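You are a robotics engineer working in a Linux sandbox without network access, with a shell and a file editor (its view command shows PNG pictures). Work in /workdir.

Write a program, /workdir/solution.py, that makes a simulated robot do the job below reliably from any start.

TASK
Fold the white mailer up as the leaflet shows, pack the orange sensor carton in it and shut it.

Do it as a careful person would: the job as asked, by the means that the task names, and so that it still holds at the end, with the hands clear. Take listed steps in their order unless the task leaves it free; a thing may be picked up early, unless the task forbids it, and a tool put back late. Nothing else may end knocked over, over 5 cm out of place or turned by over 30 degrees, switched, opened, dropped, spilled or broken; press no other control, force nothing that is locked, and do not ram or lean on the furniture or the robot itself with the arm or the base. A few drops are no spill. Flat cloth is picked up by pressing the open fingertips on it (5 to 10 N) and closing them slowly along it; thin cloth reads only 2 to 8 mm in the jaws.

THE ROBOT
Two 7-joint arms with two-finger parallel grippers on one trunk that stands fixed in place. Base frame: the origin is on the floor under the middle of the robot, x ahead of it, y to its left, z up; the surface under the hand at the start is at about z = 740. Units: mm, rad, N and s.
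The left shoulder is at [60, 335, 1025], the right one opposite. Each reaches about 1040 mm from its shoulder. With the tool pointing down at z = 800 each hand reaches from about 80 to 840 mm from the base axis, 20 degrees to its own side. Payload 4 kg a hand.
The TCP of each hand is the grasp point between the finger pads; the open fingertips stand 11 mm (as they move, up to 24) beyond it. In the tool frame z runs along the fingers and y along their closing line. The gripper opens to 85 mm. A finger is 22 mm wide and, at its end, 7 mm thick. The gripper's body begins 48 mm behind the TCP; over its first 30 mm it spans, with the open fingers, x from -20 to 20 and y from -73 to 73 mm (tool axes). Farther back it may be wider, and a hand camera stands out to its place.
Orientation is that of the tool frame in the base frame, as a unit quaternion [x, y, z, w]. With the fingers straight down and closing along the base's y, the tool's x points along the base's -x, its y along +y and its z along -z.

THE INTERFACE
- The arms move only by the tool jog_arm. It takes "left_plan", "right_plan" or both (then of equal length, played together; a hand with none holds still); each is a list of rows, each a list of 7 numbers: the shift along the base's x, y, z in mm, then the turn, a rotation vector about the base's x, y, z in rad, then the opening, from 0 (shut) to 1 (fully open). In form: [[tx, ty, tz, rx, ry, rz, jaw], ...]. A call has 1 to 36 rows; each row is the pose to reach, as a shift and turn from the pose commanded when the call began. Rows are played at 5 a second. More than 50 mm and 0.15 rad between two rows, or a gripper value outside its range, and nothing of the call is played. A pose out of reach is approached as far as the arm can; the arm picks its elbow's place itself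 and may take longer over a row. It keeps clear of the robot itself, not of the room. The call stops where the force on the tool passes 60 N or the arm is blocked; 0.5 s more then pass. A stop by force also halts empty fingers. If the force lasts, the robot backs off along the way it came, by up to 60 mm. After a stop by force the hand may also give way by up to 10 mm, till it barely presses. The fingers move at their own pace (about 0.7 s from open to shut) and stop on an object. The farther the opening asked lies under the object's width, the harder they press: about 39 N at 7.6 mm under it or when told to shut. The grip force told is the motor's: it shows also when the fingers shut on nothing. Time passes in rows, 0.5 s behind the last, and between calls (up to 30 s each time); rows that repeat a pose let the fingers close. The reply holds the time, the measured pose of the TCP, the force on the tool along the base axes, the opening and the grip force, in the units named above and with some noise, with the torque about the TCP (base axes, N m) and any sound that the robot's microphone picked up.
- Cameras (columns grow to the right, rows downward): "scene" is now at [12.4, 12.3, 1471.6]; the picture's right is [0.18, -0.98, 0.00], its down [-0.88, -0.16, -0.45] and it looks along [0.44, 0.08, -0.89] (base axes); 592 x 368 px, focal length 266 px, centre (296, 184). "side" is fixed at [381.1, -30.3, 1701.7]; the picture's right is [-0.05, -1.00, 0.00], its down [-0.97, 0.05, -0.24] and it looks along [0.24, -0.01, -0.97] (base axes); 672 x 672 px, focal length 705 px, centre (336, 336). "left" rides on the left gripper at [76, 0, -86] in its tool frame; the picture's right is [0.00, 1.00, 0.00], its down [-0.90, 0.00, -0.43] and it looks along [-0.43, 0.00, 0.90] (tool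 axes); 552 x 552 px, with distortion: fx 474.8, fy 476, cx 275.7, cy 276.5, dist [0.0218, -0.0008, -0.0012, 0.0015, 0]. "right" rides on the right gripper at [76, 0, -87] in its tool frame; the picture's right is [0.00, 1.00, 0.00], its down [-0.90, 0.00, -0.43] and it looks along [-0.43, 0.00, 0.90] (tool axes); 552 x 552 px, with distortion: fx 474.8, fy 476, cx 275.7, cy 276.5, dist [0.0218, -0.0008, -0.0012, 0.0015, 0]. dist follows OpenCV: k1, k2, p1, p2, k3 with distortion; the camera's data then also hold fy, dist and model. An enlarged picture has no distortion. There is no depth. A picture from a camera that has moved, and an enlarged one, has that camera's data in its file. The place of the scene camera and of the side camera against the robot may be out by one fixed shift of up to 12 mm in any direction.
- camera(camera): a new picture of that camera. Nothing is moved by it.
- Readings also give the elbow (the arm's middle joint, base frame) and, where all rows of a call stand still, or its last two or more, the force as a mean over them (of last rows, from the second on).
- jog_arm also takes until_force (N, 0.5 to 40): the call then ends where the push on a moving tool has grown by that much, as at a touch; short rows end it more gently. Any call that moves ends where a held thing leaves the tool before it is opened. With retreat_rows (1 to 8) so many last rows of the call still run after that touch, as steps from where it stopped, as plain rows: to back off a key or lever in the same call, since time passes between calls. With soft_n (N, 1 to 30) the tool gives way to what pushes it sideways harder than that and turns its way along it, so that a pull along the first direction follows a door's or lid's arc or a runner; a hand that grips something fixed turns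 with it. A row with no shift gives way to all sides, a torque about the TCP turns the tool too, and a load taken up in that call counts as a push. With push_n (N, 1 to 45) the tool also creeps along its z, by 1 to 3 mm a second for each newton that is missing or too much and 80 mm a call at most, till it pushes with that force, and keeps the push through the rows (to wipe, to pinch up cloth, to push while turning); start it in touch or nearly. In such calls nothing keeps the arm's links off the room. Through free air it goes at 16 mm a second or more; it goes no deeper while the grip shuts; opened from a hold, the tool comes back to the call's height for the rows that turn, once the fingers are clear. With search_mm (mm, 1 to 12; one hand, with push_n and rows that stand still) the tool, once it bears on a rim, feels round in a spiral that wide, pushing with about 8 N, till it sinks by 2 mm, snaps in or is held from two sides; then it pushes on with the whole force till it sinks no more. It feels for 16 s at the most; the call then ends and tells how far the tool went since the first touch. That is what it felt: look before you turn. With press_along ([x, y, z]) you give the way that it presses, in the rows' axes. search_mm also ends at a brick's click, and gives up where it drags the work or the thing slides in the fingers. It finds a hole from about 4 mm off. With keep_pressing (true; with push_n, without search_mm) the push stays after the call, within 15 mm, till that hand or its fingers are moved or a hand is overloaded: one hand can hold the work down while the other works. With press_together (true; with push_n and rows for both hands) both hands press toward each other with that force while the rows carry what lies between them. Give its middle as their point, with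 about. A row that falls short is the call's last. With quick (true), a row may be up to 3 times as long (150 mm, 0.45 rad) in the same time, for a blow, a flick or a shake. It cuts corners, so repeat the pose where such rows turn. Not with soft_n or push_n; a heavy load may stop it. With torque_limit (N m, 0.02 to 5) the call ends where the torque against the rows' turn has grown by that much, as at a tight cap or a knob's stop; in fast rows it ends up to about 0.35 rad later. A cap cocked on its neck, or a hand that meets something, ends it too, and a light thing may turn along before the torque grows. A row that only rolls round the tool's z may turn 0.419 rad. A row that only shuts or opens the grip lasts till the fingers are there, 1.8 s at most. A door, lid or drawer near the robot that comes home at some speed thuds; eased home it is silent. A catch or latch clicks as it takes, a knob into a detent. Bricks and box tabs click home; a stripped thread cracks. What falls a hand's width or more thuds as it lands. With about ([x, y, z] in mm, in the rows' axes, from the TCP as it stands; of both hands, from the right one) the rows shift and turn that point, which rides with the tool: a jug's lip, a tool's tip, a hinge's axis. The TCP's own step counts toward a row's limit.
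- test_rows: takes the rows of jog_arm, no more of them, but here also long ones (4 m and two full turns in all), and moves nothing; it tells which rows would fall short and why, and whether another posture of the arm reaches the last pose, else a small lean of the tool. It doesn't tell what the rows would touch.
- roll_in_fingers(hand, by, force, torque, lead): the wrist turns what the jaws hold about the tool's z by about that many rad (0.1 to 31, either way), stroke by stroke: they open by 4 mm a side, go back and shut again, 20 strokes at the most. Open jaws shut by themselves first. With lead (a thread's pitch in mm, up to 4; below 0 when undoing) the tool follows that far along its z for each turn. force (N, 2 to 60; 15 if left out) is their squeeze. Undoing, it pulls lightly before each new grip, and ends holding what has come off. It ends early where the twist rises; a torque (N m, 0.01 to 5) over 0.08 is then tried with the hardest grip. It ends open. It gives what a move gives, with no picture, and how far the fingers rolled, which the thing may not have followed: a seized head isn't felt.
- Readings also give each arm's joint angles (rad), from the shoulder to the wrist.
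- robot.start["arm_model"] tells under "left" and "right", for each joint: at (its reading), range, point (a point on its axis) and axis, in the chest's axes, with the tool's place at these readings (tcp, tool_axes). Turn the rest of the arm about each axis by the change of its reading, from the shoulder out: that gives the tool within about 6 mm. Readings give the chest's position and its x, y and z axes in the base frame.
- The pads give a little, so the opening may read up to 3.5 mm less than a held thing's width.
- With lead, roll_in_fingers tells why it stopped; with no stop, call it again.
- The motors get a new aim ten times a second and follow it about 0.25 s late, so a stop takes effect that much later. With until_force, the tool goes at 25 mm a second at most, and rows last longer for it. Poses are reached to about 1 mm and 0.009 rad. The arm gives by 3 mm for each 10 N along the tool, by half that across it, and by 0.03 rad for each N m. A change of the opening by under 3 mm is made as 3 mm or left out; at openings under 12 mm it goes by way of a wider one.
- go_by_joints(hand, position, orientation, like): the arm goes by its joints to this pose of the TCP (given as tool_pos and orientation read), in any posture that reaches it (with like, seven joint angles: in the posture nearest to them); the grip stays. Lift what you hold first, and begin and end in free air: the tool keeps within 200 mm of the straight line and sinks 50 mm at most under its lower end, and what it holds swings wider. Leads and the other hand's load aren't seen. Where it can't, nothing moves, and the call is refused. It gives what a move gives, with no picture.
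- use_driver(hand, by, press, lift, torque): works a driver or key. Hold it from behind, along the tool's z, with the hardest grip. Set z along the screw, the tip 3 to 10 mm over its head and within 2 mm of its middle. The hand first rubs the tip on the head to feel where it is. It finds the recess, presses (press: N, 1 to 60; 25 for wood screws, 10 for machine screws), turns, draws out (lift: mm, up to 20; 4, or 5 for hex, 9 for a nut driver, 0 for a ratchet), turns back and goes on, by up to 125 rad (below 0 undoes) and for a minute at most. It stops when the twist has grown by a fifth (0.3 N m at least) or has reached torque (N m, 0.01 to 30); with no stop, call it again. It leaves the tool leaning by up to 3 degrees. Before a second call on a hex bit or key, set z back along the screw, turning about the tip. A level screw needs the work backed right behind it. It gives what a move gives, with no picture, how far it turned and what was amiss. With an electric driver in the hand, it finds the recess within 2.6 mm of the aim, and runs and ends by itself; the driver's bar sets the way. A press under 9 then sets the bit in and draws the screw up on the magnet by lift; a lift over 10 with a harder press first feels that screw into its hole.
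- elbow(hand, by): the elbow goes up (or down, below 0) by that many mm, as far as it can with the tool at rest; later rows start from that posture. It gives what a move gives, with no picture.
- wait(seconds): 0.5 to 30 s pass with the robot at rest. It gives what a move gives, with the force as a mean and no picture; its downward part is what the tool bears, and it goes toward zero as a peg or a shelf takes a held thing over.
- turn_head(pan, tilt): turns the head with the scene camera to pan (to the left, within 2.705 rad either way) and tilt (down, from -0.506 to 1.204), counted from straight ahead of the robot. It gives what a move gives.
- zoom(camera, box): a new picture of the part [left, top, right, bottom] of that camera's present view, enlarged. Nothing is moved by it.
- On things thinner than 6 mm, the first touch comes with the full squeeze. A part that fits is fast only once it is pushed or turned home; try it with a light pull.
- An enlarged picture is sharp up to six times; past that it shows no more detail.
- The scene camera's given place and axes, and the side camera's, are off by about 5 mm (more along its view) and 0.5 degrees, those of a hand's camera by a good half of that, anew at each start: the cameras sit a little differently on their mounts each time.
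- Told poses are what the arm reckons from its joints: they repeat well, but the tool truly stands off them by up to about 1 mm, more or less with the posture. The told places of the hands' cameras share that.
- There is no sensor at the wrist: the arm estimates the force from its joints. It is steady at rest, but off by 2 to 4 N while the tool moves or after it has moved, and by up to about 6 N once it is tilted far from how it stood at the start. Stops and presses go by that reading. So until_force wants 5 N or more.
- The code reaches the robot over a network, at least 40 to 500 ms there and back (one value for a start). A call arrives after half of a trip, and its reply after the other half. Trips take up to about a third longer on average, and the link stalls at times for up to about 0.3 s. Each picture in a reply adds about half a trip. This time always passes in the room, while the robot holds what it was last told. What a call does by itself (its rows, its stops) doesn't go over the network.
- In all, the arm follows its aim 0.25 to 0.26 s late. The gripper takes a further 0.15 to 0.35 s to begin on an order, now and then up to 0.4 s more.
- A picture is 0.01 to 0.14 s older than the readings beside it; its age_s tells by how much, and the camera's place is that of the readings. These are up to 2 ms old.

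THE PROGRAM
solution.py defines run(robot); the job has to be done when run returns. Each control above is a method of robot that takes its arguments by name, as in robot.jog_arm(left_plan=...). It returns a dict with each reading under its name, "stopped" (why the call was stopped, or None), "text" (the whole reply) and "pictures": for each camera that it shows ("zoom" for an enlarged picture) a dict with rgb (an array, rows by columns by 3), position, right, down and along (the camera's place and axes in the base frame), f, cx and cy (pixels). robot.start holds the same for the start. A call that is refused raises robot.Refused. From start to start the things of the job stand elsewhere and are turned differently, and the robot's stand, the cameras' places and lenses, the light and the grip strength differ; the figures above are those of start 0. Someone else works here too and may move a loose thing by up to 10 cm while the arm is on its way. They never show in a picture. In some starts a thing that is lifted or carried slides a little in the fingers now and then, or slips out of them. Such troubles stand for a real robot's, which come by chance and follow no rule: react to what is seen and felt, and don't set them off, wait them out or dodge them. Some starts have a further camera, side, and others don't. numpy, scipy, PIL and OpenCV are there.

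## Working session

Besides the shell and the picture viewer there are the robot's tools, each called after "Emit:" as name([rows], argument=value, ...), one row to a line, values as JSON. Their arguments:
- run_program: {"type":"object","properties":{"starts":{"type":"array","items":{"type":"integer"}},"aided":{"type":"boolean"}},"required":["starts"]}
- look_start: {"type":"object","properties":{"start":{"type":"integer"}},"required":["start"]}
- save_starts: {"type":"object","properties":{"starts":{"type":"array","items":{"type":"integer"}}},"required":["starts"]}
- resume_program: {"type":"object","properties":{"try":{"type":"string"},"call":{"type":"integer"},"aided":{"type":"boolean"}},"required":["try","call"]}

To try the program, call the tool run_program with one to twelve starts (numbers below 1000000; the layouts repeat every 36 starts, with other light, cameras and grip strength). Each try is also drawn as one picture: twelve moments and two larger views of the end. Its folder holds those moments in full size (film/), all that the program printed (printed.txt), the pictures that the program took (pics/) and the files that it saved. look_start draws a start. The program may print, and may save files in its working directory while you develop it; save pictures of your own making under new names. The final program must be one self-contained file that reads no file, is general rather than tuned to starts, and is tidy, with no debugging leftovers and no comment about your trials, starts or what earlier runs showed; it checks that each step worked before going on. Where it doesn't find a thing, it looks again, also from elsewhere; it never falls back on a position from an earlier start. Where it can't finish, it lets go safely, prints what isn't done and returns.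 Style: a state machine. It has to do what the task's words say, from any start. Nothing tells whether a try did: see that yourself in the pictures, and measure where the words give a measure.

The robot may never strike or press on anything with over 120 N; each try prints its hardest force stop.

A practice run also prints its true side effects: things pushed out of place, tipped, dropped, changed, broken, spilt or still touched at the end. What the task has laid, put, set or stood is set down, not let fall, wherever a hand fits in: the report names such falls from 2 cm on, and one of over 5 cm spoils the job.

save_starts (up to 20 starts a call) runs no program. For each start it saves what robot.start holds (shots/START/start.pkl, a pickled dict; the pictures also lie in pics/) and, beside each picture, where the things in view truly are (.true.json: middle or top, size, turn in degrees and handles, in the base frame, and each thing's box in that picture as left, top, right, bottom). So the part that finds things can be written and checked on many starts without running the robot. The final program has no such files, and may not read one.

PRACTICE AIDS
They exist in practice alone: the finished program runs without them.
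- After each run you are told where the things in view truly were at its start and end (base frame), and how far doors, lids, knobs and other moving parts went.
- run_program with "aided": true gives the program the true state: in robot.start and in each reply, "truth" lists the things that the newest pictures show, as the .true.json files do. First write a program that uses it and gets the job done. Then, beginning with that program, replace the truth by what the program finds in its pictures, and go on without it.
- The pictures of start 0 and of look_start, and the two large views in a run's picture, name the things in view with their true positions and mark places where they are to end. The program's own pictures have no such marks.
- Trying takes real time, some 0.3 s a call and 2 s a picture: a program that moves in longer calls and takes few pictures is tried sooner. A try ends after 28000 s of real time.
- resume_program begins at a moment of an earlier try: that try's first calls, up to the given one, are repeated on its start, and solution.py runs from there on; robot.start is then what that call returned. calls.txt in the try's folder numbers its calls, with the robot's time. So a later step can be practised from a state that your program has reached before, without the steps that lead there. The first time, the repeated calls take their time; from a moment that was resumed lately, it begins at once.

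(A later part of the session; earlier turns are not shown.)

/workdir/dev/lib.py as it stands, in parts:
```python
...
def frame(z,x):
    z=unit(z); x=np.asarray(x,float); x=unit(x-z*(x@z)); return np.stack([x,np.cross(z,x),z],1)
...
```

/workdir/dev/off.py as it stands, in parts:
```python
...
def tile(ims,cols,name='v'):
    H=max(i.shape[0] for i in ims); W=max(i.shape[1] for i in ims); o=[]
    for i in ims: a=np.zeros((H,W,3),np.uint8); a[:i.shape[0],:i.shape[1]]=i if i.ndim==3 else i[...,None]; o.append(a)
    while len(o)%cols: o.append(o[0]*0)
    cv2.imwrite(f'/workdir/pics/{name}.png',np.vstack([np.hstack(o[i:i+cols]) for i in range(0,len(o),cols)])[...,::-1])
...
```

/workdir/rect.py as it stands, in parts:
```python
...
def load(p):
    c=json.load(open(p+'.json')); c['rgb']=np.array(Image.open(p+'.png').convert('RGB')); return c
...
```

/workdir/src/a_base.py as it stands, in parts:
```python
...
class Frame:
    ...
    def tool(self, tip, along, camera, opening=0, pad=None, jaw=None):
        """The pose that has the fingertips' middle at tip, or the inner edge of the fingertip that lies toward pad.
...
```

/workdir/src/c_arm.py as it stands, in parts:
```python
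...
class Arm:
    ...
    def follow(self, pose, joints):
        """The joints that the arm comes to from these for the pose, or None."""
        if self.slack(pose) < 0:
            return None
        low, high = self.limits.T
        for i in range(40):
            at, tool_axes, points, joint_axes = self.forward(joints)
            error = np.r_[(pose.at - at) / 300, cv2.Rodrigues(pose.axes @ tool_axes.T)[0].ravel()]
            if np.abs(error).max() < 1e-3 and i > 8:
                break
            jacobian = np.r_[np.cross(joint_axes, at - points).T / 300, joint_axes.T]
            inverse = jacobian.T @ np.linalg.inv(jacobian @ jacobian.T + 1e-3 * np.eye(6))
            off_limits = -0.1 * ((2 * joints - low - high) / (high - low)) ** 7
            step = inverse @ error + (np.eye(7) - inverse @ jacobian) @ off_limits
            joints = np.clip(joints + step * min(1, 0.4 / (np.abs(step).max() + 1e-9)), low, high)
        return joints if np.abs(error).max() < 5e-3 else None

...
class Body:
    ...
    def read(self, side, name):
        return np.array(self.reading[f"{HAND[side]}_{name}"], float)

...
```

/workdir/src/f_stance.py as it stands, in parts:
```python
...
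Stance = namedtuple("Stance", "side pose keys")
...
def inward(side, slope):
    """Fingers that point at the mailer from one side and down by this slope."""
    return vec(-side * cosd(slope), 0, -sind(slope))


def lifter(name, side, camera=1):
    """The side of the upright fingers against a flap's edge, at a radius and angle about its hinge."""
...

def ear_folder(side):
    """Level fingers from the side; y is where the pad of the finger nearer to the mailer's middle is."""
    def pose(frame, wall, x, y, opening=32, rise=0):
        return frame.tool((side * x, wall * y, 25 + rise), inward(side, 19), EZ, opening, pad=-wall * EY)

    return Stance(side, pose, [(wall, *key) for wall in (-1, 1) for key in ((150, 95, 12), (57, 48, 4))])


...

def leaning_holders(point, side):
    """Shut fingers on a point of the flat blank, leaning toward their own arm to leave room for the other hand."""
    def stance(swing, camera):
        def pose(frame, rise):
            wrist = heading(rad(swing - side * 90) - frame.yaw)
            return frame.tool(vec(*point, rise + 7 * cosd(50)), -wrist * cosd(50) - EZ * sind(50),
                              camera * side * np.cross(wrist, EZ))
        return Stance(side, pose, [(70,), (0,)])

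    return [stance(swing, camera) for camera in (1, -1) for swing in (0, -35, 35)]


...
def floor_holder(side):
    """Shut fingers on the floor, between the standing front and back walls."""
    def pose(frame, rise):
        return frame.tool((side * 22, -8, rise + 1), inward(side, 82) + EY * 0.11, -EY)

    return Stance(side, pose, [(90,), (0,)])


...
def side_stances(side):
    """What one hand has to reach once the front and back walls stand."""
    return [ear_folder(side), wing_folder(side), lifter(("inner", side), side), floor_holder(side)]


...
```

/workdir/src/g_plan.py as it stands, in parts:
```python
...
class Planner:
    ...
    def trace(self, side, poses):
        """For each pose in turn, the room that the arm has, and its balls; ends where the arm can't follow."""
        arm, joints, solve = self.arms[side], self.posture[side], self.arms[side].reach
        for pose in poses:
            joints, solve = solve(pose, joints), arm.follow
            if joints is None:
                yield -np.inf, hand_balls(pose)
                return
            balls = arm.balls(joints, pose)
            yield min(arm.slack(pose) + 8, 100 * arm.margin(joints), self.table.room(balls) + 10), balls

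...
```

```bash
cd /workdir; python - <<'E'
s=open('src/f_stance.py').read()
a=s.index("def ear_folder"); b=s.index("def leaning_holders")
s=s[:a]+'''def ear_folder(wall, side):
    """Level fingers from the side; y is where the pad of the finger nearer to the mailer's middle is."""
    def pose(frame, x, y, opening=32, rise=0):
        return frame.tool((side * x, wall * y, 25 + rise), inward(side, 19), EZ, opening, pad=-wall * EY)

    return Stance(side, pose, [(150, 95, 12), (57, 48, 4)])


def wing_folder(side):
    """Level fingers from the side at the height of the upright lid; y is where the front finger's pad is."""
    def pose(frame, x, y, opening=32, jaw=None):
        return frame.tool((side * x, y, 117), inward(side, 19), -EZ, opening, pad=-EY, jaw=jaw)

    return Stance(side, pose, [(160, 75), (49, 48, 4)])


'''+s[b:]
s=s.replace("return [ear_folder(side), wing_folder(side), lifter((\"inner\", side), side), floor_holder(side)]","return [ear_folder(1, side), ear_folder(-1, side), wing_folder(side), lifter((\"inner\", side), side),\n            floor_holder(side)]")
open('src/f_stance.py','w').write(s)
s=open('src/c_arm.py').read()
s=s.replace("off_limits = -0.1 * (","off_limits = -0.3 * (")
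open('src/c_arm.py','w').write(s)
E
export OMP_NUM_THREADS=1 OPENBLAS_NUM_THREADS=1; (timeout 560 python t4.py $(seq 0 2 35) > o1.txt 2>&1 & timeout 560 python t4.py $(seq 1 2 35) > o2.txt 2>&1; wait); sort -n o1.txt o2.txt
```

```text
0 (540 -113 -163) A(430 -40 -90) 22 B(415 -40 -90) 20 front 51 n21 park(636 168 -105) 26 t 0 1 1
1 (568 -67 -149) A(430 40 -90) 22 B(415 40 -90) 20 front 40 n21 park(616 205 -42) 9 t 1 1 1
2 (578 -102 -55) A(430 -40 -90) 23 B(415 -40 -90) 20 front 35 n21 park(652 -360 -9) 31 t 0 1 1
3 (536 -125 66) A(430 -40 -90) 23 B(415 -40 -90) 20 front 45 n21 park(620 232 -70) 26 t 0 2 1
4 (471 -152 -173) A(430 -40 -90) 23 B(415 -40 -90) 20 front 48 n21 park(677 131 -20) 45 t 0 1 1
5 (431 -139 -50) A(370 -20 -105) 24 B(415 -20 -90) 20 front 27 n21 park(652 248 21) 25 t 7 1 1
6 (543 -163 -42) A(415 0 -90) 20 B(415 0 -90) 21 front 40 n21 park(444 312 56) 25 t 1 1 1
7 (606 -241 -57) A(430 -60 -105) 33 B(460 -20 -90) 38 front 43 n21 park(668 88 46) 26 t 2 1 1
8 (480 12 -62) A(430 60 -105) 21 B(430 100 -90) 19 front 22 n21 park(652 264 -59) 28 t 4 3 1
9 (552 11 -63) A(445 80 -90) 22 B(430 100 -90) 20 front 24 n21 park(652 264 152) 30 t 3 2 1
10 (534 -160 -24) A(430 -40 -90) 22 B(415 -40 -90) 20 front 39 n21 park(652 136 156) 26 t 0 1 1
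11 (560 -55 -105) A(430 -40 -90) 23 B(415 -40 -90) 20 front 33 n21 park(588 280 -65) 29 t 0 1 1
12 (592 -158 -141) A(430 -40 -90) 22 B(415 -40 -90) 20 front 23 n21 park(652 136 -48) 28 t 0 1 1
13 (565 -44 -85) A(460 60 -75) 27 B(475 -60 -90) 21 front 55 n21 park(268 88 120) 36 t 2 2 1
14 (671 -85 142) A(430 -40 -90) 22 B(415 -40 -90) 20 tuck 44 n21 park(604 312 28) 30 t 0 1 1
15 (620 -192 -19) A(430 -40 -90) 23 B(415 -40 -90) 20 front 35 n21 park(732 152 37) 32 t 0 1 1
16 (364 -143 -99) A(415 -20 -90) 22 B(415 -20 -90) 20 front 25 n21 park(636 168 -123) 32 t 1 1 1
17 (426 -110 -66) A(415 -20 -90) 23 B(415 -20 -90) 20 front 28 n21 park(636 184 81) 25 t 1 1 1
18 (586 -159 43) A(430 -40 -90) 22 B(415 -40 -90) 20 front 35 n21 park(620 280 68) 37 t 0 1 1
19 (436 -41 -53) A(415 0 -90) 20 B(400 0 -90) 10 front 33 n21 park(700 120 132) 26 t 1 2 1
20 (480 -85 169) A(430 -40 -90) 20 B(415 -40 -90) 20 front 47 n21 park(668 136 -140) 25 t 0 1 1
21 (607 -163 -79) A(430 -60 -75) 20 B(415 -20 -90) 20 front 28 n21 park(700 328 -16) 26 t 2 1 1
22 (395 -95 -116) A(385 0 -75) 20 B(415 -20 -90) 20 front 33 n21 park(444 -344 -59) 32 t 10 1 2
23 (392 -133 -73) A(430 -40 -90) 22 B(415 -40 -90) 20 front 38 n21 park(652 136 1) 31 t 0 1 1
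24 (539 4 66) A(430 40 -90) 20 B(415 40 -90) 20 front 29 n21 park(588 376 163) 26 t 1 2 1
25 (635 -168 -59) A(415 0 -90) 20 B(415 0 -90) 21 front 33 n21 park(636 168 124) 26 t 1 1 1
26 (590 -76 -143) A(430 40 -90) 22 B(415 40 -90) 20 front 41 n21 park(604 392 21) 27 t 1 1 1
27 (484 -140 35) A(430 -40 -90) 22 B(415 -40 -90) 20 front 39 n21 park(700 136 -137) 25 t 0 1 1
28 (541 -94 -95) A(430 -40 -90) 23 B(415 -40 -90) 20 front 60 n21 park(652 232 -140) 28 t 0 1 1
29 (521 -5 165) A(415 0 -90) 20 B(415 0 -90) 21 front 62 n21 park(556 392 -87) 25 t 1 1 1
30 (552 -113 -141) A(430 -40 -90) 22 B(415 -40 -90) 20 front 28 n21 park(652 136 145) 29 t 0 1 1
31 (527 -160 -50) A(430 -40 -90) 23 B(415 -40 -90) 20 front 42 n21 park(636 136 -37) 25 t 0 1 1
32 (545 -122 -172) A(430 -40 -90) 22 B(415 -40 -90) 20 front 63 n21 park(652 136 142) 31 t 0 1 1
33 (359 -180 -129) A(370 -20 -60) 29 B(415 -20 -90) 20 front 24 n21 park(652 232 18) 26 t 23 1 1
34 (623 -94 -73) A(430 40 -90) 22 B(415 20 -90) 20 front 30 n21 park(556 408 -100) 27 t 1 1 1
35 (423 -141 -10) A(430 20 -75) 36 B(415 -20 -90) 20 front 40 n21 park(748 168 179) 25 t 3 1 1
```

```bash
cd /workdir; sed -i 's/100 \* arm.margin(joints)/140 * arm.margin(joints)/' src/g_plan.py; export OMP_NUM_THREADS=1 OPENBLAS_NUM_THREADS=1; (timeout 560 python t4.py $(seq 0 2 35) > o1.txt 2>&1 & timeout 560 python t4.py $(seq 1 2 35) > o2.txt 2>&1; wait); sort -n o1.txt o2.txt | cut -d' ' -f1,5-15 | paste - - ; cat > t5.py <<'E'
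exec(open('dev/off.py').read())
tile([np.load(f'/tmp/plan{s}.npy') for s in range(36)],6)
E
python t5.py
```

```text
0 A(430 -40 -90) 22 B(430 -40 -90) 22 front 70 n21	1 A(430 40 -90) 23 B(430 40 -90) 22 front 55 n21
2 A(430 -40 -90) 23 B(430 -40 -90) 22 front 35 n21	3 A(430 -40 -90) 23 B(430 -40 -90) 22 front 63 n21
4 A(430 -40 -90) 23 B(430 -40 -90) 22 front 67 n21	5 A(370 -20 -105) 24 B(430 -20 -90) 21 front 27 n21
6 A(415 0 -90) 20 B(415 0 -90) 29 front 56 n21	7 A(430 -60 -105) 33 B(460 -20 -90) 53 front 50 n21
8 A(430 100 -90) 24 B(430 100 -90) 27 front 22 n21	9 A(430 100 -90) 24 B(430 100 -90) 20 front 24 n21
10 A(430 -40 -90) 22 B(430 -40 -90) 22 front 55 n21	11 A(430 -40 -90) 23 B(430 -40 -90) 22 front 33 n21
12 A(430 -40 -90) 22 B(430 -40 -90) 22 front 33 n21	13 A(445 120 -90) 21 B(445 100 -90) 18 front 56 n21
14 A(430 -40 -90) 22 B(430 -40 -90) 22 tuck 59 n21	15 A(430 -40 -90) 26 B(430 -40 -90) 22 front 49 n21
16 A(415 -20 -90) 22 B(415 -20 -90) 28 front 25 n21	17 A(415 -20 -90) 23 B(415 -20 -90) 28 front 28 n21
18 A(430 -40 -90) 22 B(430 -40 -90) 22 front 50 n21	19 A(415 0 -90) 20 B(400 0 -90) 10 front 33 n21
20 A(430 -40 -90) 20 B(430 -40 -90) 22 front 66 n21	21 A(415 -20 -90) 25 B(415 -20 -90) 28 front 28 n21
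22 A(385 0 -75) 20 B(430 -20 -90) 21 front 46 n21	23 A(430 -40 -90) 22 B(430 -40 -90) 22 front 38 n21
24 A(430 40 -90) 20 B(430 40 -90) 22 front 29 n21	25 A(415 0 -90) 20 B(415 0 -90) 29 front 47 n21
26 A(430 40 -90) 24 B(430 40 -90) 22 front 57 n21	27 A(430 -40 -90) 22 B(430 -40 -90) 22 front 54 n21
28 A(430 -40 -90) 23 B(430 -40 -90) 22 front 68 n21	29 A(415 0 -90) 20 B(415 0 -90) 29 front 70 n21
30 A(430 -40 -90) 22 B(430 -40 -90) 22 front 39 n21	31 A(430 -40 -90) 26 B(430 -40 -90) 22 front 58 n21
32 A(430 -40 -90) 22 B(430 -40 -90) 22 front 71 n21	33 A(370 -20 -60) 29 B(430 -20 -90) 21 front 33 n21
34 A(430 40 -90) 24 B(415 20 -90) 25 front 36 n21	35 A(430 20 -75) 41 B(430 -20 -90) 21 front 56 n21
```

View /workdir/pics/v.png

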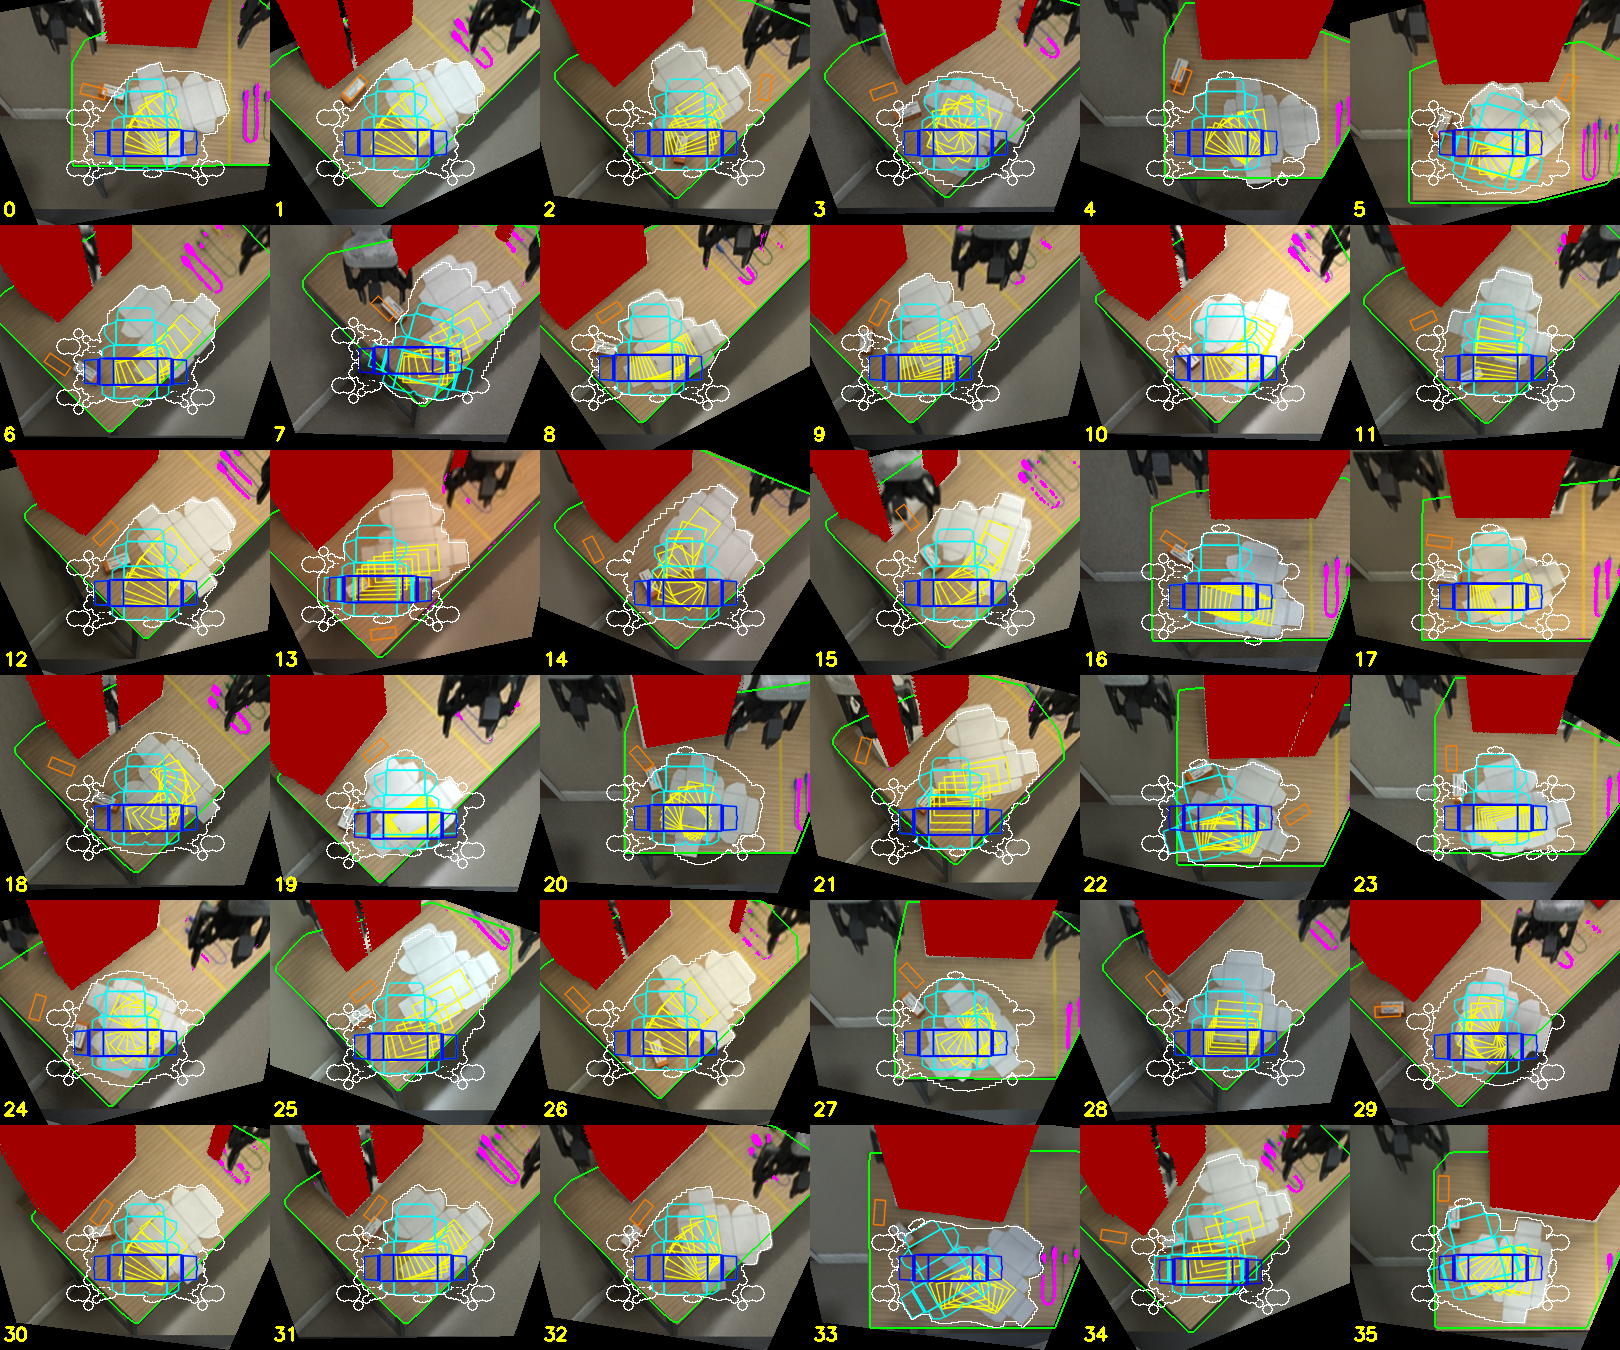

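```bash
cd /workdir; ls; ls src dev data; wc -l src/*.py dev/ops.py
```

```text
__pycache__
data
dev
dry.py
geo.py
lay.py
lay2.py
mont.py
o1.txt
o2.txt
pics
rect.py
runs
shots
solution.py
src
start0
summ.py
t1.py
t2.py
t3.py
t4.py
t5.py
v1.py
v2.py
data:
maps.pkl
survey_14.pkl
survey_20.pkl
survey_24.pkl
survey_25.pkl
survey_33.pkl
survey_4.pkl

dev:
coll.py
e1.py
e2.py
e3.py
e4.py
e5.py
fake.py
kin.py
lib.py
mk.sh
model.py
off.py
ops.py
ops_049.py

src:
a_base.py
b_model.py
c_arm.py
e_vision.py
f_stance.py
g_plan.py
  108 src/a_base.py
  130 src/b_model.py
  231 src/c_arm.py
  301 src/e_vision.py
  134 src/f_stance.py
  209 src/g_plan.py
  217 dev/ops.py
 1330 total
```

```bash
cd /workdir; cat src/a_base.py src/b_model.py
```

```text
"""Folds the white mailer, packs the orange sensor carton in it and shuts it.

Lengths are in mm, hinge angles and leans in degrees, headings in rad.
The mailer's frame has its origin under the middle of its floor, x along its length and y toward the lid.
A side is -1 (left) or +1 (right); it names a hand, and the side of the mailer where that hand works.
"""
import re
from collections import namedtuple

import cv2
import numpy as np
from numpy import degrees as deg, radians as rad
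from scipy.spatial.transform import Rotation

TABLE_Z = 740.0
CARD = 3.0
CARTON = np.array([100.0, 42.0, 28.0])
FULL_OPENING = 85.3
LEFT, RIGHT = -1, 1
SIDES = (LEFT, RIGHT)
HAND = {LEFT: "left", RIGHT: "right"}
EX, EY, EZ = np.eye(3)


class Setback(Exception):
    """A step did not go as meant; the scene has to be looked at again."""


# ---------------------------------------------------------------- geometry

def vec(*values):
    return np.array(values, float)


def unit(v):
    v = np.asarray(v, float)
    return v / np.linalg.norm(v, axis=-1, keepdims=True)


def sind(angle):
    return np.sin(rad(angle))


def cosd(angle):
    return np.cos(rad(angle))


def wrap(angle):
    return (angle + np.pi) % (2 * np.pi) - np.pi


def rot(vector):
    return cv2.Rodrigues(np.asarray(vector, float))[0]


def rotvec(matrix):
    return Rotation.from_matrix(matrix).as_rotvec()


def heading(angle):
    return vec(np.cos(angle), np.sin(angle), 0)


def axes(z, x):
    """Tool axes with the fingers along z and the camera on the side of x."""
    z = unit(z)
    x = unit(x - z * (x @ z))
    return np.stack([x, np.cross(z, x), z], 1)


def tip_length(opening):
    """How far the fingertips stand beyond the TCP at this opening."""
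    return np.sqrt(57.5 ** 2 - (37 - (FULL_OPENING - opening) / 2) ** 2) - 33


Pose = namedtuple("Pose", "at axes jaw")


class Frame:
    """A place and heading on the table."""

    def __init__(self, x, y, yaw):
        self.place = vec(x, y, yaw)
        self.origin = vec(x, y, TABLE_Z)
        self.yaw = yaw
        self.turn = rot(EZ * yaw)

    def to_base(self, points):
        return np.asarray(points, float) @ self.turn.T + self.origin

    def from_base(self, points):
        return (points - self.origin) @ self.turn

    def tool(self, tip, along, camera, opening=0, pad=None, jaw=None):
        """The pose that has the fingertips' middle at tip, or the inner edge of the fingertip that lies toward pad.

        jaw is the opening to ask for, where that is not the one that the fingers will have.
        """
        local = axes(along, camera)
        across = 0 if pad is None else np.sign(local[:, 1] @ pad) * opening / 2
        at = self.to_base(np.asarray(tip, float) - local @ vec(0, across, tip_length(opening)))
        return Pose(at, self.turn @ local, opening if jaw is None else jaw)

    def offset(self, other):
        """How far the mailer's rim moves from this frame to the other, at the most."""
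        return np.linalg.norm(self.origin - other.origin) + 150 * abs(wrap(self.yaw - other.yaw))


# ---------------------------------------------------------------- the mailer

Panel = namedtuple("Panel", "parent hinge axis outline")


def cut_blank():
    """The panels of the flat blank, each after the one that it hangs on."""
    panels = {}

    def add(name, parent, hinge, axis, outline):
        outline = np.array(outline, float)
        if cv2.contourArea(outline.astype(np.float32), True) < 0:
            outline = outline[::-1]
        panels[name] = Panel(parent, vec(*hinge, CARD / 2), vec(*axis, 0), outline)

    def rect(x0, x1, y0, y1):
        return [(x0, y0), (x1, y0), (x1, y1), (x0, y1)]

    def arc(x, y, radius, start, end):
        return [(x + radius * cosd(a), y + radius * sind(a)) for a in np.linspace(start, end, 6)]

    add("floor", None, (0, 0), (1, 0), rect(-88.3, 88.3, -51.5, 51.5))
    add("front", "floor", (0, -51.5), (-1, 0),
        [(85.8, -106.7), (85.8, -51.5), (-85.8, -51.5), (-85.8, -106.7)] + arc(0, -106.7, 11, 180, 0))
    add("back", "floor", (0, 51.5), (1, 0), rect(-85.8, 85.8, 51.5, 106.5))
    add("lid", "back", (0, 106.5), (1, 0), rect(-77.7, 77.7, 106.5, 206.1))
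    add("tuck", "lid", (0, 206.1), (1, 0),
        [(-72.3, 206.1), (72.3, 206.1)] + arc(50.3, 233, 22, 0, 90) + arc(-50.3, 233, 22, 90, 180))
    ear = np.array([(85.8, 54.7), (129.5, 54.7), (132.6, 58), (132.6, 88.7), (108, 103), (85.8, 104.7)])
    inner = [(150.1, -49), (203.8, -46), (203.8, -9), (206.8, -8), (206.8, 8), (203.8, 9), (203.8, 46), (150.1, 49)]
    wing = [(77.7, 109.5), (85, 110.5), (100, 120), (112, 135), (123.3, 151.5), (123.3, 183.5), (77.7, 199.5)]
    for s in SIDES:
        for name, parent, x, outline in (
                ("front ear", "front", 85, ear * (1, -1)),
                ("back ear", "back", 85, ear),
                ("outer", "floor", 88.3, rect(88.3, 143.2, -53, 53)),
                ("ridge", ("outer", s), 143.2, rect(143.2, 150.1, -50, 50)),
                ("inner", ("ridge", s), 150.1, inner),
                ("wing", "lid", 77, wing)):
            add((name, s), parent, (s * x, 0), (0, -s), np.array(outline) * (s, 1))
    return panels


PANELS = cut_blank()
CHART_ORIGIN, CHART_SCALE = vec(-215, -115), 2


def chart_panels():
    """A picture of the flat blank that holds each panel's number, and -1 beside it."""
    chart = np.full((380 * CHART_SCALE, 430 * CHART_SCALE), -1, np.int16)
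    for number, panel in enumerate(PANELS.values()):
        corners = ((panel.outline - CHART_ORIGIN) * CHART_SCALE - 0.5) * 16
        cv2.fillPoly(chart, [np.int32(corners)], number, shift=4)
    return chart


CHART = chart_panels()


def panel_at(flat):
    cell = np.clip((flat[..., :2] - CHART_ORIGIN) * CHART_SCALE, 0, vec(*CHART.shape[::-1]) - 1).astype(int)
    return CHART[cell[..., 1], cell[..., 0]]


def sample_rims(step=6.0):
    """Points along all outlines: their panel's number, place, outward direction, and whether the card is cut there."""
    rims = []
    for number, panel in enumerate(PANELS.values()):
        for a, b in zip(panel.outline, np.roll(panel.outline, -1, 0)):
            count = int(round(np.linalg.norm(b - a) / step))
            along = unit(b - a)
            rims += [(number, *(a + (b - a) * (i + 0.5) / count), 0, along[1], -along[0], 0) for i in range(count)]
    rims = np.array(rims)
    places, outward = rims[:, 1:4], rims[:, 4:]
    return rims[:, 0].astype(int), places, outward, panel_at(places + outward) < 0


RIM_PANEL, RIM_PLACE, RIM_OUTWARD, RIM_CUT = sample_rims()
SHEET = vec(*[(x, y, CARD / 2) for x in range(-203, 204, 14) for y in range(-102, 255, 14)])
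SHEET = np.r_[SHEET[panel_at(SHEET) >= 0], RIM_PLACE[::2] - RIM_OUTWARD[::2]]


class Mailer:
    """Where the mailer lies and how far each of its hinges is bent."""

    def __init__(self, frame, bends=None):
        self.frame = frame
        self.bends = {name: 0.0 for name in PANELS} | (bends or {})
        placed = {None: (frame.turn, frame.origin)}
        for name, panel in PANELS.items():
            turn, shift = placed[panel.parent]
            bend = rot(panel.axis * rad(self.bends[name]))
            placed[name] = (turn @ bend, shift + turn @ (panel.hinge - bend @ panel.hinge))
        self.turns = np.array([placed[name][0] for name in PANELS])
        self.shifts = np.array([placed[name][1] for name in PANELS])

    def __getitem__(self, name):
        return self.bends[name]

    def bent(self, bends):
        return Mailer(self.frame, self.bends | bends)

    def moved(self, frame):
        return Mailer(frame, self.bends)

    def place(self, panel, flat):
        """Where points of the flat blank are now; panel holds their panels' numbers."""
        return np.einsum("...ij,...j->...i", self.turns[panel], flat) + self.shifts[panel]

    def cloud(self):
        """Points all over the card."""
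        return self.place(panel_at(SHEET), SHEET)

    def faces(self):
        """The outlines of both faces of every panel."""
        return [self.place(number, np.c_[panel.outline, np.full(len(panel.outline), z)])
                for number, panel in enumerate(PANELS.values()) for z in (0, CARD)]

    def first_hit(self, eye, rays):
        """For each ray, the multiple of it at which it meets the mailer, or infinity."""
        start = np.einsum("pij,pi->pj", self.turns, eye - self.shifts)[:, None]
        along = np.einsum("pij,ni->pnj", self.turns, rays)
        hits = []
        for z in (0, CARD):
            reach = (z - start[..., 2]) / (along[..., 2] + 1e-9)
            on_panel = panel_at(start + along * reach[..., None]) == np.arange(len(PANELS))[:, None]
            hits.append(np.where(on_panel, reach, np.inf).min(0))
        return np.minimum(*hits)
```

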